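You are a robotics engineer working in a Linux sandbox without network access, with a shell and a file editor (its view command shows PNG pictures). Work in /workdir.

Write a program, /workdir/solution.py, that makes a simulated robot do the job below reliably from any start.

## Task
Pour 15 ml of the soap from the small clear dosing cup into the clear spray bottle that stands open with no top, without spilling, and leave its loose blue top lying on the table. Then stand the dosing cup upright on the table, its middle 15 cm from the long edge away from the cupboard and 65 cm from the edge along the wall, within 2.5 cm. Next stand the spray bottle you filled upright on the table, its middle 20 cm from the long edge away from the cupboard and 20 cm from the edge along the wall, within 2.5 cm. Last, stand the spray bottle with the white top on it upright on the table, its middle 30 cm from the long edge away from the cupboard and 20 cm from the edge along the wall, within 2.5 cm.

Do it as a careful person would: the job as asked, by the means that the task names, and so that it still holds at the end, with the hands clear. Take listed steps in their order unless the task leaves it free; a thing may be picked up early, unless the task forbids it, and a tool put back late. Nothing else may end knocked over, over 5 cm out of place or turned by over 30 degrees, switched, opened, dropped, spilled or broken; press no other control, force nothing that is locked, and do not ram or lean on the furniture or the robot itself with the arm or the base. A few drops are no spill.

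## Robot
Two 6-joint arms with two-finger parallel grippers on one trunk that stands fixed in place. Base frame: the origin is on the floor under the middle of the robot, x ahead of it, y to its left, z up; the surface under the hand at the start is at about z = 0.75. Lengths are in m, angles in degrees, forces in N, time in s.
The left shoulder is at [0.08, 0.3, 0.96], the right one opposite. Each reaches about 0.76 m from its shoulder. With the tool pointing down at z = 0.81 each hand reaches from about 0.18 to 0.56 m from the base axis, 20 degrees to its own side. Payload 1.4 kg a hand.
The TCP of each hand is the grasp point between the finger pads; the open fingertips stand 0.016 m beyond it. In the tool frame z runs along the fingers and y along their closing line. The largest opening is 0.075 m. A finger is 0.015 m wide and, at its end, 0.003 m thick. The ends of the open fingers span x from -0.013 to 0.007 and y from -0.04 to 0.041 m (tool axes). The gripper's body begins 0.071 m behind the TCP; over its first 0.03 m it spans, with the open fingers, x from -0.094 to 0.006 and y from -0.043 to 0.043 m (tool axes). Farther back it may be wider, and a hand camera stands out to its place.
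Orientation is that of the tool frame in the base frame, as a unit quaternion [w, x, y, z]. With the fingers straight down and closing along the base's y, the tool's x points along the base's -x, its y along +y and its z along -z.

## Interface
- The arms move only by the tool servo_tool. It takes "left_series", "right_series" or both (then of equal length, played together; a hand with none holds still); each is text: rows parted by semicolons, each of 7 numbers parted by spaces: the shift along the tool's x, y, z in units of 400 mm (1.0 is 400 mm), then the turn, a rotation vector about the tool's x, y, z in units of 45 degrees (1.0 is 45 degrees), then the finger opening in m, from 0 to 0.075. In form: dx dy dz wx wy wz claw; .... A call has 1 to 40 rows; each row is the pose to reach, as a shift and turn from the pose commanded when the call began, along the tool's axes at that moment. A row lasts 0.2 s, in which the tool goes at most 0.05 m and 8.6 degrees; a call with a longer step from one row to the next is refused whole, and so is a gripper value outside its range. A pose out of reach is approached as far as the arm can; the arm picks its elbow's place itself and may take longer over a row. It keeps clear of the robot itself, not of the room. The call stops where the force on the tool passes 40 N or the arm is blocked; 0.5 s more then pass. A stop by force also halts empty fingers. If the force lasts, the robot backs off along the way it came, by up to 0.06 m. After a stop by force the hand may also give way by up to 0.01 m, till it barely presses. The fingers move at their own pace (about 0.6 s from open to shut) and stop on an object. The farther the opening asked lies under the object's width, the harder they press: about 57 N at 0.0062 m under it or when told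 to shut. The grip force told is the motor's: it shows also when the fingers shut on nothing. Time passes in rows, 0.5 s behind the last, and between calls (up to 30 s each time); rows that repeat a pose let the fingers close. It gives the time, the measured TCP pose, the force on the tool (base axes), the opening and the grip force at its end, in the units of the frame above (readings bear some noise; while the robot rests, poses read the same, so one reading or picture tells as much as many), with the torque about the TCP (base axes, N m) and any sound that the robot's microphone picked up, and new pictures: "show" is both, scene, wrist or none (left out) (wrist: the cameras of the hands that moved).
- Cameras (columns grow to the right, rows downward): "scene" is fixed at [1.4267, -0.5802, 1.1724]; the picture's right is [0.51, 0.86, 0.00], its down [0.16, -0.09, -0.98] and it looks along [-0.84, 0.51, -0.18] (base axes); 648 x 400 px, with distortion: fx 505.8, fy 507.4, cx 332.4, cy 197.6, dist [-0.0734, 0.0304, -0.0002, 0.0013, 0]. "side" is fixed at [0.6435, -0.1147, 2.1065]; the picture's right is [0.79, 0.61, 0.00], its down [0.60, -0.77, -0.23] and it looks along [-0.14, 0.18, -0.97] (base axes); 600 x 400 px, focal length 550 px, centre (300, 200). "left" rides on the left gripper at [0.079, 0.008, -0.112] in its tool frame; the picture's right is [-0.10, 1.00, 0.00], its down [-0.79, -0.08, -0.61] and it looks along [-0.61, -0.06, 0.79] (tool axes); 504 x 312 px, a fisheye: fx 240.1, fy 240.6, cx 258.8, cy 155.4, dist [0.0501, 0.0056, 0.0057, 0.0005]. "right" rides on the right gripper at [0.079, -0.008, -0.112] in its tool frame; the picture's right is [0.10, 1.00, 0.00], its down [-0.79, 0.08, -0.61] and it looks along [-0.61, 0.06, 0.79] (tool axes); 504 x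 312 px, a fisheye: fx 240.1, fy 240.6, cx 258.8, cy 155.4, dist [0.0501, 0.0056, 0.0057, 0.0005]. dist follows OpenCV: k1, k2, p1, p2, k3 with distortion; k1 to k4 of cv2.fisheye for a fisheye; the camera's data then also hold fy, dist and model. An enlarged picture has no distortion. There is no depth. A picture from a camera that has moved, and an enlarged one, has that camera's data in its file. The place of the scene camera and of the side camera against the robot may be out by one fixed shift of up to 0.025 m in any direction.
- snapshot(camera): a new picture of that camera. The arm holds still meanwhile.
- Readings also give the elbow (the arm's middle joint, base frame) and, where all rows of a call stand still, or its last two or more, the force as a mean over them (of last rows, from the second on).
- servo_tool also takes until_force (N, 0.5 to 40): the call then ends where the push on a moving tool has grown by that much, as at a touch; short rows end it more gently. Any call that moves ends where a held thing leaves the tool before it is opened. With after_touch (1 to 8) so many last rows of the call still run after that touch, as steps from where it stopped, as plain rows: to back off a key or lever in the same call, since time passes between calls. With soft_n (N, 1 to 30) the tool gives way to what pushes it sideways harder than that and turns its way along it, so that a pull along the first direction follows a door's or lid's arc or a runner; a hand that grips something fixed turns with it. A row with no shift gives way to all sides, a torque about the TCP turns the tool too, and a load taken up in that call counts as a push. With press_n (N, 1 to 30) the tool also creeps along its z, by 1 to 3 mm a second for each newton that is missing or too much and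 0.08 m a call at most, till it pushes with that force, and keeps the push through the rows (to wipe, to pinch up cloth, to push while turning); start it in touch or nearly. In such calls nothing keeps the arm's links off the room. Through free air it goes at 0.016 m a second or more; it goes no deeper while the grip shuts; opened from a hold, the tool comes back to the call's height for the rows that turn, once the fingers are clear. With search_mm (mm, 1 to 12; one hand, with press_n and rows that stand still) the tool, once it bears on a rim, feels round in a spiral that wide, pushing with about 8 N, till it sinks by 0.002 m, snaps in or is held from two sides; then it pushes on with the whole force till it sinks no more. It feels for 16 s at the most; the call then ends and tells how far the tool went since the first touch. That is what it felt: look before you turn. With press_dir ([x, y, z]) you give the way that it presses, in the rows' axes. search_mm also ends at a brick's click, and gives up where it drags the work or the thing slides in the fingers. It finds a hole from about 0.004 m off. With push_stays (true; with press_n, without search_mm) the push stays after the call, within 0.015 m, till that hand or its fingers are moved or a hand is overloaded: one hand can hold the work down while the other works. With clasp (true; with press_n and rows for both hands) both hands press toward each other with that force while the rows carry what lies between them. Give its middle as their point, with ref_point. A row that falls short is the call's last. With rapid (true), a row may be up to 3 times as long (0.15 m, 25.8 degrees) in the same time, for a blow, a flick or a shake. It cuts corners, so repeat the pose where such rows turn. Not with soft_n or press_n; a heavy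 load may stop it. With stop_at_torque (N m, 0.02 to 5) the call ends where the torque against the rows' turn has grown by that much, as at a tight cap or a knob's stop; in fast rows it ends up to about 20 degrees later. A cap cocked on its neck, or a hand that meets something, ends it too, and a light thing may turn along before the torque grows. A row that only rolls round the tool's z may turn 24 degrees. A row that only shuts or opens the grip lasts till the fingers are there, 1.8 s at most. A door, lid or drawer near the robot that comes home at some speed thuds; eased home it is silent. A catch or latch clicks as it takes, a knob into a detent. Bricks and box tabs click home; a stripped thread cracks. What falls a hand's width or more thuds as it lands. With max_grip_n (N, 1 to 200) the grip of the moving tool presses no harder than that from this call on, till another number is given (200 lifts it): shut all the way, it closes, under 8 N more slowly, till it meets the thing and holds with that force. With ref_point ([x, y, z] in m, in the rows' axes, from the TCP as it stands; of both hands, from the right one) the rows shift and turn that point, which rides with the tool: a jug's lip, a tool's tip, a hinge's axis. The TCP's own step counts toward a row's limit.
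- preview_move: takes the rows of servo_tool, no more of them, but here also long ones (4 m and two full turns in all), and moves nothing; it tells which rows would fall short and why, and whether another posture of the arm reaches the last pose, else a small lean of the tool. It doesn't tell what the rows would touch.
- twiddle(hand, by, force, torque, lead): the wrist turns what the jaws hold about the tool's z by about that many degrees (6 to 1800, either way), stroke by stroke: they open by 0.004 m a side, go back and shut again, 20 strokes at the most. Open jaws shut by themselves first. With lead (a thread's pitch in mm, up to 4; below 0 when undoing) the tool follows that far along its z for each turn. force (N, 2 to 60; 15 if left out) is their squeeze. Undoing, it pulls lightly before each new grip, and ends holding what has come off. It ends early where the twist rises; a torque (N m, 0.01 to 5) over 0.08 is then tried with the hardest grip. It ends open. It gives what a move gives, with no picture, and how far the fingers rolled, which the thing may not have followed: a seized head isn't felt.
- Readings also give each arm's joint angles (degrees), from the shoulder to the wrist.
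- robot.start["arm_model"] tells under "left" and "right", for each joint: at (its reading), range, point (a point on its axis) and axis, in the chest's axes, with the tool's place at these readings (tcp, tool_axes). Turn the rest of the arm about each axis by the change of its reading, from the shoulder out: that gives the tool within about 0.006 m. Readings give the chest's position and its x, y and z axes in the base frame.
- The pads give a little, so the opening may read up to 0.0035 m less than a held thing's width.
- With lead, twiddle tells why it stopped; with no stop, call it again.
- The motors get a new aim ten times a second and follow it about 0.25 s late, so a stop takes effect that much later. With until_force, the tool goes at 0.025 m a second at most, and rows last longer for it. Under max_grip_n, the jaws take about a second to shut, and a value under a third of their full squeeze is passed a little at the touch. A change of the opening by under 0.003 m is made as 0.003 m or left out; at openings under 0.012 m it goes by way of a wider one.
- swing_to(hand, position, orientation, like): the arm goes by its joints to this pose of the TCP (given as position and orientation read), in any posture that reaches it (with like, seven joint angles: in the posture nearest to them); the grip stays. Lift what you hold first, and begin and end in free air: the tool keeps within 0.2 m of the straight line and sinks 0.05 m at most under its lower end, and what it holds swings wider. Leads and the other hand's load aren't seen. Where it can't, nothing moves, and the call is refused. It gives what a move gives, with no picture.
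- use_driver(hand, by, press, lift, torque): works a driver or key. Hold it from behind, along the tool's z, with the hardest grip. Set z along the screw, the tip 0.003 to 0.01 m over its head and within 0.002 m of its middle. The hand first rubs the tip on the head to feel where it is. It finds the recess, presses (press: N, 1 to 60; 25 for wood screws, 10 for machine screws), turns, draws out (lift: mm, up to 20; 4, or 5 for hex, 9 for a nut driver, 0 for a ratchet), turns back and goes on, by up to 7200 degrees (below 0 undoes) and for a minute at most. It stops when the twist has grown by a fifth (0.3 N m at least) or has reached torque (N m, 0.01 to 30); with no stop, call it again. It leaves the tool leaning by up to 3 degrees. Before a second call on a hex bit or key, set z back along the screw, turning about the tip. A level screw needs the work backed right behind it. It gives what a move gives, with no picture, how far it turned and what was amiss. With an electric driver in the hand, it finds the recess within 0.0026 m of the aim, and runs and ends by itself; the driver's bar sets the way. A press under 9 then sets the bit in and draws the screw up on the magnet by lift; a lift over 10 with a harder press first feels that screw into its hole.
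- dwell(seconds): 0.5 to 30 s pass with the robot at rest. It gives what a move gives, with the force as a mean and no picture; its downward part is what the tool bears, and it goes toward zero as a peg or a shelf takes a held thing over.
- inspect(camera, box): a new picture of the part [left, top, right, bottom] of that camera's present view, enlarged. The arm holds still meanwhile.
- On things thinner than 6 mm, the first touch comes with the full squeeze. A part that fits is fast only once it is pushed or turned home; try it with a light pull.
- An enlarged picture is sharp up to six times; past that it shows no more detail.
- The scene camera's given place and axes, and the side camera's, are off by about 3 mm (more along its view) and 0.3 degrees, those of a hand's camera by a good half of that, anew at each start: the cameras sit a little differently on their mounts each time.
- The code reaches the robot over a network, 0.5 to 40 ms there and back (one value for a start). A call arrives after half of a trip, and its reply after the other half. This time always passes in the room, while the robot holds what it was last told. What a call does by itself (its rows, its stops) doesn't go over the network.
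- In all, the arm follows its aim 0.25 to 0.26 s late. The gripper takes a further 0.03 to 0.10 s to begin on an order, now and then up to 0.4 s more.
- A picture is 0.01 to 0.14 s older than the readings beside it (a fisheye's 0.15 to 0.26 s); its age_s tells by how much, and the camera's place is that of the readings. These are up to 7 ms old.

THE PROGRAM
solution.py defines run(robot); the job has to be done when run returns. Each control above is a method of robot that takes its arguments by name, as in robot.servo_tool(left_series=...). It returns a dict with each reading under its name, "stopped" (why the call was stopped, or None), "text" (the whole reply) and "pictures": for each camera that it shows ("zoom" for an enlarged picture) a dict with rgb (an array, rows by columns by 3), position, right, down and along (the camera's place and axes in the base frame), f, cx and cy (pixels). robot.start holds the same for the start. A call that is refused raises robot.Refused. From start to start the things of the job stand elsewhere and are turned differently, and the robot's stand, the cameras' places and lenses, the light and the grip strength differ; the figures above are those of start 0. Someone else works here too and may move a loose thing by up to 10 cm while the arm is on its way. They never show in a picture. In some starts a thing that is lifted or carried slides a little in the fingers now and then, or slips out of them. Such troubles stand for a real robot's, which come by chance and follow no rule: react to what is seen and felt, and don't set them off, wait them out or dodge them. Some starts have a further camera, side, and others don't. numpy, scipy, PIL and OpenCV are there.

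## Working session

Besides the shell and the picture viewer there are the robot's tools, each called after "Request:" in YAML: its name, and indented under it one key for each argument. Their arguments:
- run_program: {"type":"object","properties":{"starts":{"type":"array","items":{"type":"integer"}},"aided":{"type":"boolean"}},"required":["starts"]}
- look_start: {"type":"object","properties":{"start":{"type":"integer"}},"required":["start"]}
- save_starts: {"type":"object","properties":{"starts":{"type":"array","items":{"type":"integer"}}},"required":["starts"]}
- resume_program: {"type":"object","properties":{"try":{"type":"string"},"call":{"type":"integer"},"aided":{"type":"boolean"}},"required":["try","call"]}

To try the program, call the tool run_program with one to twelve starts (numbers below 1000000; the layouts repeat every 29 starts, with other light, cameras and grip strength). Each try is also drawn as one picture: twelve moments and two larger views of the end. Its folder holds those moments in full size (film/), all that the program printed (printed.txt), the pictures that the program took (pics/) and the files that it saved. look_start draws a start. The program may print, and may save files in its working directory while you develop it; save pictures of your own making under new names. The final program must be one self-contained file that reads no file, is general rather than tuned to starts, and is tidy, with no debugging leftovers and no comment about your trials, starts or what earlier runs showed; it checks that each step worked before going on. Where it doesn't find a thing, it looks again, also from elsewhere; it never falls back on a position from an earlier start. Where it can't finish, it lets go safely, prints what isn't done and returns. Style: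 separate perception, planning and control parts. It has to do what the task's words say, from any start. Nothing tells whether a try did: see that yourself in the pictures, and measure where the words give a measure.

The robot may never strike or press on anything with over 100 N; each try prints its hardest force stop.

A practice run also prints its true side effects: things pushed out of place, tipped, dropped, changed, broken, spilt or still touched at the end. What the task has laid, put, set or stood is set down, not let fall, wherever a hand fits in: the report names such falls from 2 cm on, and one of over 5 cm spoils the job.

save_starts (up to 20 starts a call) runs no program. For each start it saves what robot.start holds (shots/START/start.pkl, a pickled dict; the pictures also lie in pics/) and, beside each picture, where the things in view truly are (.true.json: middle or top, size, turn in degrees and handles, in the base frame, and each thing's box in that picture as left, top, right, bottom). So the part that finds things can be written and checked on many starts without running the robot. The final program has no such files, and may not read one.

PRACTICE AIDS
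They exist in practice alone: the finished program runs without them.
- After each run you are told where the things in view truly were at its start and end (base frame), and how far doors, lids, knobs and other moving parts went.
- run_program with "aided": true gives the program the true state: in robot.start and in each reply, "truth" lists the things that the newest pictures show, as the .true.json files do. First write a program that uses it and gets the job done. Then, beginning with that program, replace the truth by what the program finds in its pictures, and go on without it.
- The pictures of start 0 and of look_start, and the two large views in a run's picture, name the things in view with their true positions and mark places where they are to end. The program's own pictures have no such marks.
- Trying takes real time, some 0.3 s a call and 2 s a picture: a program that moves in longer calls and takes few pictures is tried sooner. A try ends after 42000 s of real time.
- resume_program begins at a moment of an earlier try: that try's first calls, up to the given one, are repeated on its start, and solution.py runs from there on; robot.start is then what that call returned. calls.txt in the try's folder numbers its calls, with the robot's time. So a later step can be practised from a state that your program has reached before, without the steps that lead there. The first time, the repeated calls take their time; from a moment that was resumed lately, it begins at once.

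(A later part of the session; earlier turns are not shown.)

```bash
cd /workdir && wc -l src/* && cat src/1_geometry.py src/2_models.py
```

```text
  116 src/1_geometry.py
  172 src/2_models.py
  451 src/3_perception.py
  235 src/4_planning.py
  364 src/5_control.py
   93 src/6_job.py
 1431 total
"""Dose 15 ml of soap into the open spray bottle, then stand the cup and both bottles at their places.

Things are found by fitting their outlines to enlarged pictures. All places are given in the room
frame, which is the base frame as the fixed cameras see it; each arm learns from the pictures how its
readings relate to that frame. Lengths are in m, angles in radians and amounts in ml.
"""
import copy
import itertools
from collections import namedtuple

import cv2
import numpy as np
from scipy.spatial.distance import cdist
from scipy.spatial.transform import Rotation

DEG = np.pi / 180
UP = np.array([0.0, 0.0, 1.0])
TABLE_Z = 0.75


class Trouble(Exception):
    """A step did not work out, but may be tried again."""


# ---------------------------------------------------------------------------------------------------
# Geometry: poses are 4 x 4 matrices, alone or in stacks
# ---------------------------------------------------------------------------------------------------

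def norm(v):
    return np.linalg.norm(v, axis=-1)


def unit(v):
    return v / (norm(v)[..., None] + 1e-12)


def rot(vector):
    return Rotation.from_rotvec(np.reshape(vector, (-1, 3))).as_matrix().reshape(*np.shape(vector), 3)


def rotvec(R):
    return Rotation.from_matrix(R).as_rotvec()


def pose(place, R=np.eye(3)):
    T = np.zeros(np.broadcast_shapes(np.shape(place)[:-1], R.shape[:-2]) + (4, 4))
    T[..., :3, :3], T[..., :3, 3], T[..., 3, 3] = R, place, 1
    return T


def inv(T):
    return np.linalg.inv(T)


def apply(T, X):
    """Carry one point or an array of points by each pose."""
    X = np.asarray(X, float)
    moved = X @ np.swapaxes(T[..., :3, :3], -1, -2)
    return moved + (T[..., :3, 3] if X.ndim == 1 else T[..., None, :3, 3])


def turn_about(point, vector):
    R = rot(vector)
    return pose(point - R @ point, R)


def angle_about(axis, a, b):
    return np.arctan2(np.cross(a, b) @ axis, (a * b).sum(-1) - (a @ axis) * (b @ axis))


def direction(heading):
    return np.array([np.cos(heading), np.sin(heading), 0.0])


def heading_of(v):
    return np.arctan2(v[1], v[0])


def tilt_of(T):
    return np.arccos(np.clip(T[2, 2], -1, 1))


def table_grid(xs, ys):
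    return np.stack(np.broadcast_arrays(xs[:, None], ys, TABLE_Z), -1)


def raised(T, level):
    return pose(UP * max(level - T[2, 3], 0)) @ T


def scatter(shift, turn):
    """The covariance of a small motion: a shift and a turn, each alike in all directions."""
    return np.diag(np.repeat([shift, turn], 3) ** 2)


def align(A, B):
    """The motion with the least turn that lays a round thing's foot and axis at A onto those at B."""
    a, b = A[:3, 2], B[:3, 2]
    turn = unit(np.cross(a, b)) * np.arccos(np.clip(a @ b, -1, 1))
    return pose(B[:3, 3] - A[:3, 3]) @ turn_about(A[:3, 3], turn)


def between(A, B, step, turn, eased=False):
    """Poses on the straight way from A (left out) to B, no further apart than step and turn."""
    shift, vector = B[:3, 3] - A[:3, 3], rotvec(B[:3, :3] @ A[:3, :3].T)
    count = max(norm(shift) / step, norm(vector) / turn, 1e-6) * (np.pi / 2 if eased else 1)
    share = np.linspace(0, 1, int(np.ceil(count)) + 1)[1:, None]
    if eased:
        share = (1 - np.cos(np.pi * share)) / 2
    return pose(A[:3, 3] + share * shift, rot(share * vector) @ A[:3, :3])


def through(waypoints, step, turn, eased=False):
    return np.concatenate([between(A, B, step, turn, eased) for A, B in zip(waypoints, waypoints[1:])])


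# ---------------------------------------------------------------------------------------------------
# Models of the things and of the robot
# ---------------------------------------------------------------------------------------------------

def revolve(profile):
    """Circles of 60 points about the z axis, one for each (radius, height)."""
    r, z = np.transpose(profile)[:, :, None]
    a = np.linspace(0, 2 * np.pi, 60, endpoint=False)
    return np.stack([r * np.cos(a), r * np.sin(a), z + 0 * a], -1)


def arc(r, z, wide, high, start, stop):
    a = np.linspace(start, stop, 7) * DEG
    return list(zip(r + wide * np.cos(a), z + high * np.sin(a)))


class Shape:
    """A round vessel, given in mm: its outline, the circles that show as edges, and how it is held.

    A thick clear wall shows an edge at each of its faces, which lie so far outside the outline.
    """

    def __init__(self, name, outline, rings, grip_height, grip_force, wall=0.8, floor=1.1, faces=(0,)):
        self.name, self.grip_force = name, grip_force
        self.grip_height, self.wall, self.floor = grip_height / 1000, wall / 1000, floor / 1000
        self.outline, self.rings, self.faces = (np.array(mm) / 1000 for mm in (outline, rings, faces))
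        self.radius, self.height = self.outline.max(0)
        self.middle = UP * self.height / 2
        self.width = 2 * self.radius_at(self.grip_height)
        points, normals = [], []
        for a, b in zip(self.outline, self.outline[1:]):
            count = int(norm(b - a) / 0.002)
            for t in np.linspace(0, 1, count + 1) if count > 1 else [0.5]:
                points.append(a + t * (b - a))
                normals.append(unit(b - a)[::-1] * [1, -1])
        self.surface = np.concatenate([revolve(points), revolve(normals)], -1)

    def radius_at(self, z):
        return np.interp(z, self.outline[1:, 1], self.outline[1:, 0], 0, 0)

    def bore_at(self, z):
        return self.radius_at(np.maximum(z, self.floor)) - self.wall

    def volume_at(self, level):
        z = np.linspace(self.floor, max(level, self.floor), 200)
        return 1e6 * np.pi * np.mean(self.bore_at(z) ** 2) * np.ptp(z)

    def hull(self, T, margin):
        """Points round the thing at T, a margin away from it."""
        r = self.radius + margin
        return apply(T, revolve([(r, -margin), (r, self.height + margin)])[:, ::5].reshape(-1, 3))

    def spheres(self, T):
        """Spheres (x, y, z, radius) that stand in for the thing at T."""
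        z = np.linspace(0.018, self.height - 0.7 * self.radius_at(self.height), 9)
        return np.column_stack([apply(T, UP * z[:, None]), self.radius_at(z) + 0.001])

    def contour(self, T, eye):
        """Points on the edges that the thing at T shows to the eye, and the edges' normals."""
        eye = apply(inv(T), eye)
        surface = self.surface
        facing = (surface[..., 3:] * (eye - surface[..., :3])).sum(-1)
        parts = []
        for a, b, fa, fb in ((surface[:-1], surface[1:], facing[:-1], facing[1:]),
                             (surface, np.roll(surface, 1, 1), facing, np.roll(facing, 1, 1))):
            i = fa * fb < 0
            parts.append(a[i] + (b[i] - a[i]) * (fa[i] / (fa[i] - fb[i]))[:, None])
        edge = np.vstack(parts)
        ahead = edge[:, None, :3] + unit(eye - edge[:, None, :3]) * np.arange(0.004, 0.06, 0.004)[:, None]
        depth = self.radius_at(ahead[..., 2]) - norm(ahead[..., :2])
        X, N = np.hsplit(edge[depth.max(1) < 0.0005], 2)
        parts = [np.hstack([X + offset * unit(N), N]) for offset in self.faces]
        rings = np.vstack([self.rings, self.outline[1]]) if eye[2] < 0 else self.rings
        for (r, _), ring in zip(rings, revolve(rings)):
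            ring = ring[::2 if r < 0.012 else 1]
            parts.append(np.hstack([ring, np.cross(np.cross(UP, ring), ring - eye)]))
        edge = np.vstack(parts)
        return apply(T, edge[:, :3]), unit(edge[:, 3:]) @ T[:3, :3].T


CUP = Shape('dosing cup', [(0, 0), (19.3, 0), (24.7, 48)], [(24.6, 48)],
            grip_height=31, grip_force=7, wall=0.55, floor=0.8)
OPEN_BOTTLE = Shape('open spray bottle',
                    [(0, 0), *arc(16.5, 3.6, 3.6, 3.6, -90, 0), *arc(10.1, 81, 10, 9.7, 0, 90), (10.1, 105.5)],
                    [(9.8, 105.5), (7.5, 105.5), (16.6, 1.1), (10.2, 91.3)],
                    grip_height=58, grip_force=12, faces=(0.2, -0.6))
CAPPED_BOTTLE = Shape('spray bottle with the white top',
                      [(0, 0), *arc(13.1, 3.6, 3.6, 3.6, -90, 0), *arc(9.9, 66, 6.8, 9.3, 0, 70),
                       (12, 75), (12, 93), (10.3, 94), (10.1, 117.3)],
                      [(10.1, 117.3)], grip_height=52, grip_force=12)
SHAPES = (CUP, OPEN_BOTTLE, CAPPED_BOTTLE)

DOSE = 15.0
MENISCUS = 0.0012  # soap climbs a wall by so much
GOALS = {CUP: (0.15, 0.65), OPEN_BOTTLE: (0.20, 0.20), CAPPED_BOTTLE: (0.30, 0.20)}  # from long edge, from wall

MAX_OPENING = 0.075
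WRIST = np.array([-0.044, 0.0, -0.166])  # in the tool frame


class ArmModel:
    """Kinematics of an arm: a swing about the vertical, three parallel joints and a wrist of two."""

    def __init__(self, start, side):
        model = start['arm_model'][side]
        chest = pose(start['chest position'], np.transpose(start['chest axes']))
        turning = norm(np.array(model['axis'])) > 0
        self.rest = np.array(model['at'])[turning] * DEG
        self.low, self.high = np.array(model['range'])[turning].T * DEG
        self.points = apply(chest, np.array(model['point'])[turning])
        self.axes = unit(np.array(model['axis'])[turning] @ chest[:3, :3].T)
        self.rest_tool = chest @ pose(model['tcp'], rot(rotvec(np.transpose(model['tool_axes']))))
        self.wrist = self.points[5] + self.axes[5] * ((self.points[4] - self.points[5]) @ self.axes[5])
        self.inward = -np.sign(self.points[0, 1])

    def turn(self, joint, angle):
        return turn_about(self.points[joint], np.multiply.outer(angle, self.axes[joint]))

    def tool(self, q):
        T = self.rest_tool
        for joint in reversed(range(6)):
            T = self.turn(joint, q[..., joint] - self.rest[joint]) @ T
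        return T

    def spheres(self, q):
        """Spheres along the links."""
        T, points = np.eye(4), []
        for joint in range(4):
            points.append(apply(T, self.points[joint]))
            T = T @ self.turn(joint, q[joint] - self.rest[joint])
        centres = np.linspace(points, [*points[1:], apply(T, self.wrist)], 8).reshape(-1, 3)
        return np.column_stack([centres, np.full(len(centres), 0.038)])

    def joints(self, T):
        """Joint angles for tool poses, with the elbow up; not a number where out of reach."""
        P, A, n = self.points, self.axes, self.axes[1]
        M = T @ inv(self.rest_tool)
        swing = angle_about(A[0], self.wrist - P[0], apply(M, self.wrist) - P[0])
        M = self.turn(0, -swing) @ M
        pointing = M[..., :3, :3] @ A[5]
        yaw = np.sign(n @ np.cross(A[4], A[5])) * (np.arcsin(np.clip(pointing @ n, -1, 1)) - np.arcsin(A[5] @ n))
        yawed = self.turn(4, yaw)[..., :3, :3]
        pitch = angle_about(n, yawed @ A[5], pointing)
        pitched = self.turn(3, pitch)[..., :3, :3]
        roll = angle_about(A[5], A[4], inv(pitched @ yawed) @ M[..., :3, :3] @ A[4])
        span = apply(M, self.wrist) - pitched @ (self.wrist - P[3]) - P[1]
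        upper, fore = P[2] - P[1], P[3] - P[2]
        bend = (norm(span) ** 2 - upper @ upper - fore @ fore) / (2 * norm(upper) * norm(fore))
        elbow = np.arccos(np.clip(bend, -1, 1)) - angle_about(n, upper, fore)
        shoulder = angle_about(n, upper + self.turn(2, elbow)[..., :3, :3] @ fore, span)
        q = self.rest + np.stack([swing, shoulder, elbow, pitch - shoulder - elbow, yaw, roll], -1)
        return np.where(np.abs(bend)[..., None] <= 1, q, np.nan)


def hand_spheres(opening):
    """Spheres in the tool frame that cover fingers, body, camera and wrist."""
    fingers = [(x, side * (opening / 2 + y), z, r) for side in (-1, 1) for x, y, z, r in (
        (0, 0.001, 0.011, 0.007), (0.001, 0.003, -0.003, 0.007), (0, 0.007, -0.018, 0.009),
        (0, 0.012, -0.035, 0.01), (0, 0.018, -0.052, 0.011), (0, 0.022, -0.07, 0.012),
        (-0.016, 0.001, -0.006, 0.006), (-0.028, 0.001, -0.021, 0.006), (-0.044, 0.002, -0.036, 0.007),
        (-0.064, 0.002, -0.05, 0.008), (-0.084, 0.002, -0.061, 0.009), (-0.014, 0.004, -0.02, 0.008),
        (-0.022, 0.006, -0.037, 0.011), (-0.042, 0.004, -0.054, 0.012), (-0.018, 0.01, -0.057, 0.012))]
    body = [(x, y, -0.086, 0.017) for x in (-0.079, -0.056, -0.032, -0.009) for y in (-0.034, -0.012, 0.012, 0.034)]
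    body += [(0.001, y, -0.076, 0.009) for y in np.linspace(-0.032, 0.032, 9)]
    camera = [(0.077, 0, -0.118, 0.022), (0.04, 0, -0.125, 0.012), (0.01, 0, -0.13, 0.012)]
    return np.array(fingers + body + camera + [(-0.044, 0, -0.12, 0.035), (*WRIST, 0.055)])


def carried(T, spheres):
    return np.column_stack([apply(T, spheres[:, :3]), spheres[:, 3]])
```

```bash
cd /workdir && cat src/3_perception.py
```

```text
# ---------------------------------------------------------------------------------------------------
# Perception
# ---------------------------------------------------------------------------------------------------

SEARCH_AREA = table_grid(0.18 + 0.003 * np.arange(256), -0.55 + 0.003 * np.arange(352))
SEEN, RECOGNISED, CERTAIN = 0.55, 0.65, 0.8  # share of a thing's edges that show
SOAP, WOOD = (-1, 2, -1), (1, 0, -1)  # mixes of red, green and blue in which these stand out
NO_BLINDS = np.empty((0, 4))

Fit = namedtuple('Fit', 'pose score doubt view')


def camera_pose(picture):
    axes = np.column_stack([picture[k] for k in ('right', 'down', 'along')])
    return pose(picture['position'], rot(rotvec(axes)))


def in_sight(X, eye, blinds):
    """Which of the points no sphere hides from the eye."""
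    centres = blinds[:, :3] - eye
    along = unit(X - eye) @ centres.T
    nearest = np.clip(along, 0, norm(X - eye)[:, None])
    hidden = norm(centres) ** 2 + nearest * (nearest - 2 * along) < blinds[:, 3] ** 2
    return ~hidden[:, norm(centres) > 0.05].any(1)


class View:
    """An undistorted picture, its camera's pose in the room, and spheres that block the sight."""

    def __init__(self, picture, T, blinds=NO_BLINDS):
        self.rgb = picture['rgb'].astype(np.float32)
        self.f, self.centre = picture['f'], np.array([picture['cx'], picture['cy']])
        self.eye, self.axes, self.blinds = T[:3, 3], T[:3, :3], blinds
        self.fields, self.tints = {}, {}

    def project(self, X):
        d = (X - self.eye) @ self.axes
        return self.centre + self.f * d[..., :2] / np.maximum(d[..., 2:], 1e-3)

    def shows(self, X):
        pixels = self.project(X)
        return ((pixels > 1) & (pixels < np.array(self.rgb.shape[1::-1]) - 2)).all(-1)

    def contour(self, shape, T):
        """The part of a thing's contour that is not hidden."""
        X, N = shape.contour(T, self.eye)
        free = in_sight(X, self.eye, self.blinds) & self.shows(X)
        return (X[free], N[free]) if free.mean() > 0.2 else (X, N)

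    def pixel_size(self, point):
        return max((point - self.eye) @ self.axes[:, 2] / self.f, 1e-4)

    def sample(self, image, X):
        return cv2.remap(image, self.project(X).astype(np.float32), None, cv2.INTER_LINEAR)

    def tint(self, mix):
        """A mix of the colour channels that does not depend on the brightness."""
        if mix not in self.tints:
            rgb = cv2.GaussianBlur(self.rgb, (0, 0), 1)
            self.tints[mix] = rgb @ np.float32(mix) / (rgb.sum(2) + 10)
        return self.tints[mix]

    def edges(self, point):
        """Sharp edges as vectors of doubled angle, up to 1 long, at a scale that suits the point."""
        sigma = round(2 * max(1.0, 0.0003 / self.pixel_size(point))) / 2
        if sigma not in self.fields:
            image = cv2.GaussianBlur(np.sqrt(self.rgb + 8), (0, 0), 0.9 * sigma)
            gx, gy = cv2.Sobel(image, -1, 1, 0), cv2.Sobel(image, -1, 0, 1)
            field = np.dstack([(gx * gx - gy * gy).sum(2), 2 * (gx * gy).sum(2)])
            size = np.sqrt(norm(field)) + 1e-4
            around = cv2.GaussianBlur(size, (0, 0), 4 * sigma)
            strength = np.tanh(np.maximum(size - 0.8 * around, 0) / (around + 1.5 * np.percentile(size, 40)))
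            self.fields[sigma] = (field * (strength / size ** 2)[..., None]).astype(np.float32)
        return self.fields[sigma]

    def edge_directions(self, X, N):
        t = unit(self.project(X + 1e-3 * np.cross(N, X - self.eye)) - self.project(X))
        return np.stack([t[:, 1] ** 2 - t[:, 0] ** 2, -2 * t[:, 0] * t[:, 1]], -1)

    def edge_match(self, X, N, offsets):
        """How well the picture shows each edge point, at each offset along its normal."""
        field = self.sample(self.edges(X.mean(0)), X[:, None] + N[:, None] * offsets[:, None])
        cosine = (unit(field) * self.edge_directions(X, N)[:, None]).sum(2)
        return norm(field) * np.maximum(cosine, 0) ** 4


def scan(view, contour, shifts, blur):
    """How well a contour matches the picture's edges at each shift."""
    X, N = (a[::2] for a in contour)
    middle = X.mean(0)
    field = cv2.GaussianBlur(view.edges(middle), (0, 0), max(blur / view.pixel_size(middle), 0.3))
    seen = view.sample(field, X + shifts.reshape(-1, 1, 3))
    return np.einsum('spk,pk->s', seen, view.edge_directions(X, N)).reshape(shifts.shape[:-1]) / len(X)


def peaks(score, size):
    return zip(*np.nonzero((score == cv2.dilate(score, np.ones((size, size)))) & (score > 0)))


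def refine(view, shape, T, reach, lean):
    """Draw the pose onto the edges within reach; the thing's axis is expected to turn by no more than lean.

    The score is the share of the edges that show. The doubt is the covariance of a shift and of a turn
    about the thing's middle.
    """
    axis = T[:3, 2]
    for width in np.geomspace(reach, 0.0004, 12):
        middle = apply(T, shape.middle)
        width = max(width, view.pixel_size(middle))
        offsets = np.linspace(-2.5, 2.5, 31) * width
        X, N = view.contour(shape, T)
        likely = view.edge_match(X, N, offsets) ** 3 * np.exp(-0.5 * (offsets / width) ** 2) + 1e-9
        support = likely.max(1) ** (1 / 3)
        weight = (support / (4 * width)) ** 2
        A = np.hstack([N, np.cross(X - middle, N)])
        evidence = A.T @ (A * weight[:, None])
        pull = 1.3 * A.T @ (weight * (likely @ offsets) / likely.sum(1))
        pull[3:] += np.cross(T[:3, 2], axis) / lean ** 2
        step = np.linalg.solve(evidence + inv(scatter(0.03, lean)), pull)
        T = pose(step[:3]) @ turn_about(middle, step[3:]) @ T
    depth = np.r_[0.015 * (middle - view.eye), 0, 0, 0]
    doubt = inv(evidence + np.eye(6)) + np.outer(depth, depth) + scatter(0.0003, 0.8 * DEG)
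    return Fit(T, np.minimum(support / 0.4, 1).mean(), doubt, view)


def lacks_soap(found):
    """From 0 to 1: how little of the soap's colour shows at a vessel's foot."""
    green = found.view.sample(found.view.tint(SOAP), apply(found.pose, revolve([(0.014, 0.002)])))
    return np.interp(np.median(green), [0.015, 0.045], [1, 0])


def best_fit(view, shape, guesses, shifts, lean):
    """Try each guess at a pose with each shift of a grid, and refine the first guess and the best matches.

    The farther a fit lies from the first guess, the better it has to be.
    """
    starts = [(np.inf, guesses[0])]
    for T in guesses:
        score = scan(view, view.contour(shape, T), shifts, 0.0008)
        starts += [(score[i], pose(shifts[i]) @ T) for i in peaks(score, 5)]
    starts.sort(key=lambda start: -start[0])
    fits = [refine(view, shape, T, 0.002, lean) for _, T in starts[:7]]
    if shape is CUP and tilt_of(guesses[0]) < 10 * DEG:  # against the light, its soap and shadow look like a cup
        fits = [found._replace(score=found.score - 0.25 * lacks_soap(found)) for found in fits]
    return max(fits, key=lambda f: f.score + 0.05 * (f is fits[0]) - 25 * norm(f.pose[:3, 3] - guesses[0][:3, 3]) ** 2)


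def shift_grid(a, b, reach):
    span = np.arange(-reach, reach + 1e-6, 0.0015)
    return span[:, None, None] * a + span[:, None] * b


def fit(view, shape, expected, reach, lean):
    """The thing's best pose within reach of the expected one."""
    middle = apply(expected, shape.middle)
    ray, layer = unit(middle - view.eye), 0.05 * norm(middle - view.eye)
    across, layers = unit(np.cross(ray, view.axes[:, 1])), int(min(reach, 0.04) / layer)
    guesses = [pose(ray * depth * layer) @ turn_about(middle, ray * roll * lean) @ expected
               for roll in ((0, -1.5, 1.5) if lean > DEG else (0,))
               for depth in sorted(range(-layers, layers + 1), key=abs)]
    return best_fit(view, shape, guesses, shift_grid(across, np.cross(ray, across), reach), lean)


def fit_held(view, shape, before, hand):
    """The fit of a held thing: where it was, unless it fits clearly better slid or turned between the pads."""
    jaws, axis = hand[:3, 1], before[:3, 2]
    guesses = [turn_about(hand[:3, 3], jaws * turn * DEG) @ before for turn in sorted(range(-18, 19, 3), key=abs)]
    near = refine(view, shape, before, 0.0007, DEG)
    far = best_fit(view, shape, guesses, shift_grid(axis, np.cross(jaws, axis), 0.018), DEG)
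    return far if far.score > near.score + 0.12 else near


def likely_places(view, shape):
    """Places on the table where the picture may show the thing standing, the likeliest first."""
    cell, score = 32, np.zeros(SEARCH_AREA.shape[:2])
    for i, j in itertools.product(*(range(0, n, cell) for n in score.shape)):
        part = SEARCH_AREA[i:i + cell, j:j + cell]
        if view.shows(part + shape.middle).any():
            centre = part.mean((0, 1))
            score[i:i + cell, j:j + cell] = scan(view, shape.contour(pose(centre), view.eye), part - centre, 0.001)
    return [SEARCH_AREA[i] for i in sorted(peaks(score, 15), key=lambda i: -score[i])[:8]]


def discrepancy(shape, expected, found):
    """The shift of a thing's middle and the turn of its axis from where it was expected to its fit."""
    shift = apply(found.pose, shape.middle) - apply(expected, shape.middle)
    return np.r_[shift, rotvec(align(expected, found.pose)[:3, :3])]


def standing(foot, eye):
    """The upright pose on the table that lies on the line of sight to a thing's foot."""
    return pose(eye + (foot - eye) * (TABLE_Z - eye[2]) / (foot[2] - eye[2]))


def soap_amount(found, shape):
    """The soap in a standing vessel, read off the far shore of its surface."""
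    levels, band = np.arange(-0.002, 0.046, 0.0001), 10
    angles = heading_of(-apply(inv(found.pose), found.view.eye)) + np.linspace(-55, 55, 45) * DEG
    r = shape.bore_at(levels)[:, None]
    shores = np.dstack([r * np.cos(angles), r * np.sin(angles), levels[:, None] + 0 * angles])
    green = np.median(found.view.sample(found.view.tint(SOAP), apply(found.pose, shores)), 1)
    drop = np.convolve(green, np.repeat([-1, 1], band) / band, 'valid')
    return shape.volume_at(levels[drop.argmax() + band] - MENISCUS) if drop.max() > 0.02 else 0.0


def wood_border(view, grid):
    """For each point of a grid on the table: the length of wood border that faces -x, and +y, there."""
    wood = view.tint(WOOD)
    pixels, borders = view.project(grid), []
    for axis, sign in ((0, 1), (1, -1)):
        tangent, inward = unit(np.gradient(pixels, axis=1 - axis)), sign * np.gradient(pixels, axis=axis)
        inward = 2 * unit(inward - tangent * (inward * tangent).sum(-1, keepdims=True))
        inside, outside = (cv2.remap(wood, np.float32(pixels + d), None, cv2.INTER_LINEAR, borderValue=np.nan)
                           for d in (inward, -inward))
        borders.append(np.nan_to_num(np.tanh((inside - outside) / 0.08)) * norm(grid[0, 1] - grid[0, 0]))
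    return np.array(borders)


def find_table(views):
    """The pose of the table's near corner at the wall, with x along the wall, or None."""
    grid = table_grid(np.arange(0.12, 0.9, 0.003), np.arange(-0.4, 0.75, 0.003))

    def best_corner(yaw):
        R = rot(UP * yaw)
        long_edge, wall_edge = np.mean([wood_border(view, grid @ R.T) for view in views], 0)
        long_edge, wall_edge = long_edge.cumsum(1), wall_edge[::-1].cumsum(0)[::-1]
        i = np.unravel_index((long_edge + wall_edge).argmax(), long_edge.shape)
        return long_edge[i] + wall_edge[i], yaw, min(long_edge[i], wall_edge[i]), pose(R @ grid[i], R)

    yaw = 0
    for steps in (np.arange(-20, 21) * DEG, np.arange(-3, 4) * DEG / 4):
        _, yaw, seen, table = max(map(best_corner, yaw + steps))
    return table if seen > 0.05 else None


def find_clutter(views, table, poses):
    """Points in whatever else is on the table: it stands out from the wood in all views that show it."""
    grid = table_grid(np.arange(0.08, 0.62, 0.01), np.arange(-0.95, -0.06, 0.01)).reshape(-1, 1, 3)
    columns = apply(table, grid + UP * (np.arange(0.01, 0.12, 0.01)[:, None] - TABLE_Z))
    seen = np.array([view.shows(columns) for view in views])
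    filled = seen.any(0)
    for view, shown in zip(views, seen):
        green = cv2.GaussianBlur(view.rgb[..., 1], (0, 0), 1)
        wood = cv2.medianBlur(np.uint8(green), int(0.13 / view.pixel_size(columns.mean((0, 1)))) | 1)
        odd = np.uint8((green > 1.8 * wood) & (view.tint(WOOD) < 0.06))
        for shape, T in poses.items():
            cv2.fillConvexPoly(odd, cv2.convexHull(np.int32(view.project(shape.hull(T, 0.005)))), 0)
        filled &= (view.sample(cv2.dilate(odd, np.ones((3, 3))), columns) > 0) | ~shown
    return columns[np.logical_and.accumulate(filled, 1)]


class Camera:
    """Takes enlarged pictures of given parts of the room. It is fixed, or rides on an arm."""

    def __init__(self, robot, name, arm=None):
        self.robot, self.name, self.arm = robot, name, arm
        self.lens = robot.start['pictures'][name]
        self.size = np.array(self.lens['rgb'].shape[1::-1])
        self.mount = inv(arm.pose if arm else np.eye(4)) @ camera_pose(self.lens)
        self.error, self.lean = (0.005, 3 * DEG) if arm else (0.0015, 0.3 * DEG)  # how far off it shows things

    @property
    def pose(self):
        return self.arm.pose @ self.mount if self.arm else self.mount

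    def is_above(self, T):
        return unit(self.pose[:3, 3] - T[:3, 3])[2] > 0.8

    def centred(self, seen, point):
        """A fixed copy of the camera, shifted so that what it has seen lies in line with the point."""
        twin, ray = copy.copy(self), unit(seen - self.pose[:3, 3])
        twin.arm, twin.error, twin.mount = None, 0.0004, pose(np.cross(ray, np.cross(ray, seen - point))) @ self.pose
        return twin

    def pixels(self, X):
        d = apply(inv(self.pose), X)
        angle = np.arctan2(norm(d[:, :2]), d[:, 2])
        t = angle if self.lens.get('model') == 'fisheye' else np.tan(np.minimum(angle, 1))
        k1, k2 = self.lens.get('dist', (0, 0))[:2]
        radius = self.lens['f'] * t * (1 + k1 * t ** 2 + k2 * t ** 4)
        return unit(d[:, :2]) * radius[:, None] + [self.lens['cx'], self.lens['cy']]

    def enlarge(self, low, high, blinds=NO_BLINDS):
        box = [int(v) for v in (*np.maximum(low, 0), *np.minimum(high, self.size))]
        return View(self.robot.inspect(camera=self.name, box=box)['pictures']['zoom'], self.pose, blinds)

    def look(self, X, blinds=NO_BLINDS):
        """A view that holds these points, or None if their middle lies outside the picture."""
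        pixels = self.pixels(X)
        middle = (pixels.min(0) + pixels.max(0)) / 2
        half = np.maximum(np.ptp(pixels, axis=0), self.size.min() / 6) / 2
        inside = ((middle > 0) & (middle < self.size)).all()
        return self.enlarge(middle - half, middle + half, blinds) if inside else None

    def overview(self, zoom):
        """One large view of the table, put together from enlarged parts."""
        size, f = self.size * zoom, self.lens['f'] * zoom
        centre = np.array([self.lens['cx'], self.lens['cy']]) * zoom
        canvas = np.zeros((size[1], size[0], 3), np.float32)
        tiles = self.pixels(SEARCH_AREA[::8, ::8].reshape(-1, 3)) * zoom // self.size
        for tile in np.unique(tiles[((tiles >= 0) & (tiles < zoom)).all(1)], axis=0):
            part = self.enlarge(tile * self.size / zoom - 5, (tile + 1) * self.size / zoom + 5)
            M = np.column_stack([np.eye(2) * f / part.f, centre - part.centre * f / part.f])
            cv2.warpAffine(part.rgb, M, size.tolist(), canvas, borderMode=cv2.BORDER_TRANSPARENT)
        return View(dict(rgb=canvas, f=f, cx=centre[0], cy=centre[1]), self.pose)

    def measure(self, shape, expected, reach, lean, blinds):
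        """The thing's fit in a new picture, or None if it is hidden or not near the expected pose."""
        eye = self.pose[:3, 3]
        if in_sight(shape.contour(expected, eye)[0], eye, blinds).mean() < 0.3:
            return None
        view = self.look(shape.hull(expected, reach + 0.005), blinds)
        found = view and fit(view, shape, expected, reach, lean)
        return found if found and found.score > SEEN else None

    def search(self, shape, overview, blinds):
        """The thing's fit wherever it stands, or None; its likeliest places get a closer look."""
        guesses = [fit(overview, shape, pose(place), 0.003, self.lean) for place in likely_places(overview, shape)]
        fits = []
        for guess in sorted(guesses, key=lambda f: -f.score)[:3]:
            found = self.measure(shape, guess.pose, 0.008, self.lean, blinds)
            if found and found.score > RECOGNISED and abs(found.pose[2, 3] - TABLE_Z) < 0.05:
                fits.append(found)
                if found.score > CERTAIN:
                    break
        return max(fits, key=lambda f: f.score, default=None)


class Room:
    """What is known of the table and of the things that stand on it."""

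    def __init__(self, robot, arms):
        self.cameras = [Camera(robot, name) for name in ('scene', 'side') if name in robot.start['pictures']]
        self.arms, self.aligned = arms, set()
        self.poses, self.table, self.clutter = {}, None, np.empty((0, 3))

    def place(self, from_long_edge, from_wall):
        return apply(self.table, [from_long_edge, -from_wall, 0])

    def missing(self):
        return [shape for shape in SHAPES if shape not in self.poses]

    def all_poses(self):
        return {**self.poses, **{arm.load: arm.load_pose for arm in self.arms if arm.load}}

    def onlookers(self, busy=None):
        """The fixed cameras and those of the hands that are not busy."""
        return self.cameras + [arm.camera for arm in self.arms if arm is not busy]

    def blinds(self, shape):
        """Spheres for all that may hide the thing: the arms and the other things."""
        others = [other.spheres(T) for other, T in self.all_poses().items() if other is not shape]
        return np.vstack(others + [arm.spheres for arm in self.arms])

    def measure(self, camera, shape, reach):
        lean = camera.lean if shape in self.poses else 5 * DEG
        return camera.measure(shape, self.all_poses()[shape], reach, lean, self.blinds(shape))

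    def locate(self, camera, shape):
        """The fit of a standing thing about its known place, or None."""
        slack = camera.arm.slack(apply(self.poses[shape], shape.middle)) if camera.arm else 0
        return self.measure(camera, shape, 0.01 + slack)

    def sight(self, arm, shape):
        """Correct the hand's pose by its camera's fit of a standing thing. Tells whether it shows the thing."""
        found = self.locate(arm.camera, shape)
        return bool(found) and arm.learn(shape, self.poses[shape], found, hand=-1)

    def orient(self, arm, shapes):
        """Correct the hand's pose by those of the things that its camera shows. Tells whether there are any."""
        nearest_first = sorted(shapes, key=lambda shape: norm(self.poses[shape][:3, 3] - arm.pose[:3, 3]))
        return any([self.sight(arm, shape) for shape in nearest_first])

    def survey(self):
        """Find the things and the table afresh, and shift the fixed cameras so that they agree on them."""
        self.poses, views = {}, []
        for camera in self.cameras:
            view = camera.overview(3)
            fits = {shape: camera.search(shape, view, self.blinds(shape)) for shape in SHAPES}
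            feet, shift = {shape: found.pose[:3, 3] for shape, found in fits.items() if found}, np.zeros(3)
            if feet and camera not in self.aligned:
                errors = [self.poses[shape][:3, 3] - foot for shape, foot in feet.items() if shape in self.poses]
                errors = [error for error in errors if norm(error) < 0.06]
                shift = np.median(errors or [UP * (TABLE_Z - foot[2]) for foot in feet.values()], 0)
                camera.mount, view.eye = pose(shift) @ camera.mount, view.eye + shift
                self.aligned.add(camera)
            for shape, foot in feet.items():
                self.poses.setdefault(shape, standing(foot + shift, view.eye))
            views.append(view)
        if self.table is None:
            self.table = find_table(views)

    def search(self, arm):
        """Look for what is still missing with a hand's camera."""
        self.orient(arm, self.poses)
        view = arm.camera.overview(3)
        for shape in self.missing():
            found = arm.camera.search(shape, view, self.blinds(shape))
            if found:
                self.poses[shape] = pose(np.r_[found.pose[:2, 3], TABLE_Z])
        if self.table is None:
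            self.table = find_table([view])

    def follow(self, shape, cameras):
        """The pose of a standing thing where it was or round about, or None if no camera shows it."""
        for camera in cameras:
            found = self.measure(camera, shape, 0.01 + 3 * camera.error)
            if found and found.score > RECOGNISED:
                return standing(found.pose[:3, 3], found.view.eye)
        around = apply(self.poses[shape], revolve([(0.15, 0), (0.15, shape.height)]).reshape(-1, 3))
        for camera in cameras:
            view = camera.look(around)
            found = view and camera.search(shape, view, self.blinds(shape))
            if found and norm(found.pose[:2, 3] - self.poses[shape][:2, 3]) < 0.15:
                return standing(found.pose[:3, 3], found.view.eye)
        return None

    def update(self, busy=None):
        """Look at all that stands again. Tells how far each thing that is in sight has moved."""
        before = dict(self.poses)
        seen = {shape: T for shape in before if (T := self.follow(shape, self.cameras)) is not None}
        self.poses.update(seen)
        for arm in self.arms:
            if arm is not busy and before.keys() - seen.keys() and self.orient(arm, seen):
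                for shape in before.keys() - seen.keys():
                    if (T := self.follow(shape, [arm.camera])) is not None:
                        seen[shape] = T if norm(T[:3, 3] - before[shape][:3, 3]) > 0.02 else before[shape]
                self.poses.update(seen)
        self.clutter = find_clutter([camera.overview(1) for camera in self.cameras], self.table, self.all_poses())
        return {shape: norm(T[:3, 3] - before[shape][:3, 3]) for shape, T in seen.items()}

    def amount_in(self, shape):
        """The soap in a standing vessel, by the cameras that show it best from the side."""
        cameras = [camera for camera in self.onlookers() if not camera.is_above(self.poses[shape])]
        fits = [found for camera in cameras if (found := self.locate(camera, shape))]
        if not fits:
            raise Trouble(f'the level in the {shape.name} is not seen')
        best = max(found.score for found in fits)
        return np.median([soap_amount(found, shape) for found in fits if found.score > best - 0.08])

    def height_of(self, arm):
        """How high the arm's load hangs: where the line of sight to its foot passes over its place."""
        T = arm.load_pose
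        for camera in self.onlookers(arm):
            found = not camera.is_above(T) and self.measure(camera, arm.load, 0.012)
            if found:
                eye, ray = found.view.eye, found.pose[:3, 3] - found.view.eye
                return eye[2] + ray[2] * norm(T[:2, 3] - eye[:2]) / norm(ray[:2]) - TABLE_Z
        return T[2, 3] - TABLE_Z
```

```bash
cd /workdir && cat src/4_planning.py
```

```text
# ---------------------------------------------------------------------------------------------------
# Planning
# ---------------------------------------------------------------------------------------------------

LIP = np.array([CUP.radius, 0.0, CUP.height])  # in the frame of a cup that pours along its x
CURL = 0.0065  # soap curls back under the lip by so much
CLING = 8 * DEG  # soap needs so much more tilt to run off than to reach the lip
GAP = 0.018  # between the cup's wall and the bottle's rim
EASY = 0.5  # a plan that costs more is worth moving a thing for

Plan = namedtuple('Plan', 'cost choice')
NO_PLAN = Plan(np.inf, None)


def cheapest(plans):
    return min([NO_PLAN, *plans], key=lambda plan: plan.cost)


def chosen(plan, purpose):
    if plan.cost == np.inf:
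        raise Trouble(f'there is no clear way to {purpose}')
    return plan.choice


def penalty(margin, comfort):
    """Nothing for a comfortable margin, 1 for none, and infinite beyond."""
    return np.where(margin >= 0, np.maximum(1 - margin / comfort, 0) ** 2, np.inf)


def strain(arm, way):
    """The cost of a way of the hand for bringing joints near their limits or the elbow near straight."""
    q, model = arm.joints(way), arm.model
    margins = np.minimum((q - model.low) / DEG - [5, 5, 24, 5, 8, 10], (model.high - q) / DEG - [5, 5, 8, 5, 8, 10])
    return penalty(margins.min(-2), np.array([10, 10, 25, 15, 40, 12])).sum(-1)


def opening_for(shape):
    return min(2 * shape.radius + 0.026, MAX_OPENING)


def hand_axes(heading, pitch):
    """The tool's axes with level jaws, pointing along the heading and down by the pitch."""
    return rot(UP * heading) @ rot([0, np.pi / 2 + pitch, 0])


def hold_for(shape, pitch):
    """The thing's pose in the tool frame when it is taken from the side."""
    return inv(pose(UP * shape.grip_height, hand_axes(0, pitch)))


def clearance(shape, hold):
    """How far the open hand stays above the table when the thing that it holds stands there."""
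    spheres = carried(inv(hold), hand_spheres(opening_for(shape)))
    return np.min(spheres[:, 2] - spheres[:, 3])


def for_standing(shape, hold):
    """The hold to reckon with in standing a thing.

    If it has slid so far that the hand would meet the table first, it may lean a little and stay just above.
    """
    holds = {lean: turn_about(hold[:3, 3], [0, lean * DEG, 0]) @ hold for lean in range(-4, 5)}
    lacks = {lean: max(0.003 - clearance(shape, T), 0) for lean, T in holds.items()}
    lean = min(holds, key=lambda lean: lacks[lean] + 0.001 * abs(lean))
    return holds[lean] @ pose(-UP * lacks[lean])


def approach(hand):
    """The way to a grasp: over the table with the thing in the hand camera's view, before it, and at it."""
    heading = heading_of(hand[:3, 2])
    over = np.r_[hand[:2, 3], TABLE_Z + 0.17] - 0.09 * direction(heading)
    return [pose(over, hand_axes(heading, 55 * DEG)), hand @ pose([0, 0, -0.065]), hand]


def lookout(model, turn=12 * DEG, distance=0.26):
    """A pose close to the arm's base and above the things, from which the hand's camera overlooks them."""
    place = np.r_[model.points[0, :2], TABLE_Z + 0.21] + distance * direction(model.inward * turn)
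    return pose(place, hand_axes(model.inward * 30 * DEG, 40 * DEG))


def retreat(arm):
    """Waypoints to the arm's lookout: backward from between the things as far as needed, and up."""
    home = lookout(arm.model)
    for distance in (0.05, 0.1) if arm.pose[2, 3] < TABLE_Z + 0.12 else ():
        back = arm.pose @ pose([0, 0, -distance])
        waypoints = [back, raised(back, TABLE_Z + 0.19), home]
        if np.isfinite(arm.joints(through(waypoints, 0.02, 5 * DEG))).all():
            return waypoints
    return [raised(arm.pose, TABLE_Z + 0.16), home]


class Pour(namedtuple('Pour', 'bottle heading spin')):
    """A way to pour: toward the heading, with the hand turned by spin about the cup's axis."""

    def cup(self, tilt, gap):
        """The cup's pose at a tilt, with its wall the gap above the bottle's rim."""
        slope = np.pi / 2 - tilt - np.arctan2(CUP.radius - CUP.radius_at(0), CUP.height)
        overhang = OPEN_BOTTLE.radius_at(OPEN_BOTTLE.height) + CURL
        height = OPEN_BOTTLE.height + gap + np.clip(overhang * np.tan(slope), 0, CUP.height)
        lip = apply(self.bottle, UP * height) + CURL * direction(self.heading)
        return pose(lip, rot(UP * self.heading) @ rot([0, tilt, 0])) @ pose(-LIP, rot(UP * self.spin))

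    def sweep(self, tilts, gaps):
        """The cup's poses from one tilt and gap to another."""
        count = int(np.ptp(tilts) / (6 * DEG)) + 2
        return np.array([self.cup(*stage) for stage in zip(np.linspace(*tilts, count), np.linspace(*gaps, count))])

    @property
    def lip(self):
        return rot(UP * -self.spin) @ LIP


def brimming_tilt(amount):
    """The tilt at which this amount of soap stands level with the cup's lip."""
    step = 0.0004
    x, z = np.meshgrid(np.arange(-CUP.radius, CUP.radius, step), np.arange(CUP.floor + step / 2, CUP.height, step))
    cells = 2e6 * step ** 2 * np.sqrt(np.maximum(CUP.bore_at(z) ** 2 - x ** 2, 0)).ravel()
    tilts = np.arctan2(CUP.height - z, CUP.bore_at(CUP.height) - x).ravel()
    order = np.argsort(-tilts)
    return np.interp(max(amount, 0.1), cells[order].cumsum(), tilts[order])


class Planner:
    """Weighs the arms' moves among things that stand at the given poses."""

    def __init__(self, room, poses):
        self.room, self.poses = room, poses
        self.things = {shape: shape.spheres(T) for shape, T in poses.items()}

    def supposing(self, shape, place):
        return Planner(self.room, {**self.poses, shape: pose(place)})

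    def without(self, shape):
        return Planner(self.room, {other: T for other, T in self.poses.items() if other is not shape})

    def crowding(self, arm, way, spheres, comfort, target=None):
        """The cost of taking the spheres along the way for coming near the wall, the other hand or a thing."""
        centres, radii = apply(way, spheres[:, :3]).reshape(-1, 3), np.tile(spheres[:, 3], len(way))
        cost = penalty(np.min(-apply(inv(self.room.table), centres)[:, 1] - radii), 0.05)
        obstacles = {**self.things, **{other: other.parked for other in self.room.arms if other is not arm}}
        for obstacle, others in obstacles.items():
            gap = np.min(cdist(centres, others[:, :3]) - others[:, 3] - radii[:, None])
            cost += penalty(gap - 0.002, 0.005 if obstacle is target else comfort)
        clutter = self.room.clutter
        near = ((clutter > centres.min(0) - 0.05) & (clutter < centres.max(0) + 0.05)).all(1)
        return cost + min(penalty(np.min(cdist(centres, clutter[near]) - radii[:, None], initial=1), 0.02), 3)

    def stand(self, arm, shape, place, hold):
        """The hand's pose at a thing that stands at the place, such that it gets there and away."""
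        hands = pose(place, rot(UP * np.arange(0, 360, 8)[:, None] * DEG)) @ inv(hold)
        there, spheres, plans = self.supposing(shape, place), hand_spheres(opening_for(shape)), []
        for hand in hands[strain(arm, hands[:, None]) < np.inf]:
            way = through(approach(hand), 0.02, np.pi)
            slant = 1 - np.cos(heading_of(hand[:3, 2]) - heading_of(place - arm.model.points[0]))
            plans.append(Plan(strain(arm, way) + there.crowding(arm, way, spheres, 0.025, shape) + 0.2 * slant, hand))
        return cheapest(plans)

    def put(self, arm, shape, place, hold):
        cost, hand = self.stand(arm, shape, place, hold)
        return Plan(cost + self.without(shape).crowding(arm, pose([place]), shape.spheres(np.eye(4)), 0.02), hand)

    def route(self, arm, goal):
        """Waypoints for carrying the arm's load to the goal, as direct and as low as the things allow."""
        start, spheres = arm.pose, np.vstack([hand_spheres(arm.width), arm.load.spheres(arm.hold)])
        turn = rotvec(goal[:3, :3] @ start[:3, :3].T)
        middle = pose((start[:3, 3] + goal[:3, 3]) / 2, rot(turn / 2) @ start[:3, :3])
        aside = direction(heading_of(goal[:3, 3] - start[:3, 3]) + np.pi / 2)
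        plans = []
        for lift, detour in itertools.product(np.arange(0, 0.19, 0.03), np.arange(-0.15, 0.16, 0.05)):
            level = min(start[2, 3], goal[2, 3]) + lift
            waypoints = [raised(T, level) for T in (start, pose(aside * detour) @ middle, goal)] + [goal]
            way = through([start, *waypoints], 0.012, 5 * DEG)
            far = np.minimum(norm(way[:, :2, 3] - start[:2, 3]), norm(way[:, :2, 3] - goal[:2, 3])) > 0.03
            cost = min(self.crowding(arm, way, spheres, 0.015), 10) + 4 * lift + abs(detour)
            cost += 2 * self.crowding(arm, way[far], spheres, 0.04) if far.any() else 0
            if np.isfinite(arm.joints(way)).all():
                plans.append(Plan(cost + min(strain(arm, way), 5), waypoints))
        return cheapest(plans)

    def pouring(self, arm, hold, pour, first, last):
        """The cost of one way to pour, given the brimming tilts before and after."""
        running = pour.sweep((first, last + CLING + 3 * DEG), (GAP, GAP)) @ inv(hold)
        way = np.concatenate([pour.sweep((0, first), (0.03, 0.03)) @ inv(hold), running])
        cost = strain(arm, way) + self.crowding(arm, way, hand_spheres(CUP.width), 0.02, OPEN_BOTTLE)
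        cost += self.without(OPEN_BOTTLE).crowding(arm, way, CUP.spheres(hold), 0.02)
        # The wrist's play tips over where its yaw passes the middle, which must not happen over the bottle.
        return cost + penalty(np.abs(arm.joints(running)[:, 4] - np.pi / 2).min(), 12 * DEG)

    def pour(self, arm, hold, first, last):
        bottle, plans = self.poses[OPEN_BOTTLE], []
        outward, inward = heading_of(bottle[:3, 3] - arm.model.points[0]), arm.model.inward
        for across, spin in itertools.product(range(55, 116, 10), (25, 35, 45)):
            pour = Pour(bottle, outward + inward * across * DEG, -inward * spin * DEG)
            cost = self.pouring(arm, hold, pour, first, last)
            plans.append(Plan(cost + ((across - 85) / 100) ** 2 + ((spin - 25) / 60) ** 2, pour))
        return cheapest(plans)

    def grasp(self, shape, use):
        """The arm and the hand's pose for taking a thing; use tells what a hold will then cost the arm."""
        plans = []
        for arm, pitch in itertools.product(self.room.arms, range(25, 51, 5)):
            hold = hold_for(shape, pitch * DEG)
            cost, hand = self.stand(arm, shape, self.poses[shape][:3, 3], hold)
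            cost += penalty(clearance(shape, hold), 0.015) + ((pitch - 39) / 30) ** 2
            if cost < np.inf:
                plans.append(Plan(cost + use(arm, hold), (arm, hand)))
        return cheapest(plans)

    def carry(self, shape, place):
        return self.grasp(shape, lambda arm, hold: self.put(arm, shape, place, hold).cost)

    def dosing(self, first, last):
        """The grasp of the cup for pouring and for standing it at its goal afterwards."""
        rest, goal = self.without(CUP), self.room.place(*GOALS[CUP])
        return self.grasp(CUP, lambda arm, hold: rest.pour(arm, hold, first, last).cost
                          + min(rest.put(arm, CUP, goal, hold).cost, 2))

    def spots(self, near):
        """Places in the middle of the table where a thing may stand for a while, the nearest first."""
        grid = itertools.product(np.arange(0.08, 0.33, 0.06), np.arange(0.33, 0.72, 0.06))
        return sorted((self.room.place(*where) for where in grid), key=lambda spot: norm(spot - near))

    def rearrangement(self, shapes, step):
        """Which thing to stand where, so that the step (a function of a planner) becomes easy."""
        plans = []
        for shape in shapes:
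            for spot in self.spots(self.poses[shape][:3, 3]):
                cost = step(self.supposing(shape, spot)).cost
                if cost < cheapest(plans).cost:
                    plans.append(Plan(cost + self.carry(shape, spot).cost / 3, (shape, spot)))
                if cheapest(plans).cost < EASY / 2:
                    return cheapest(plans)
        return cheapest(plans)
```

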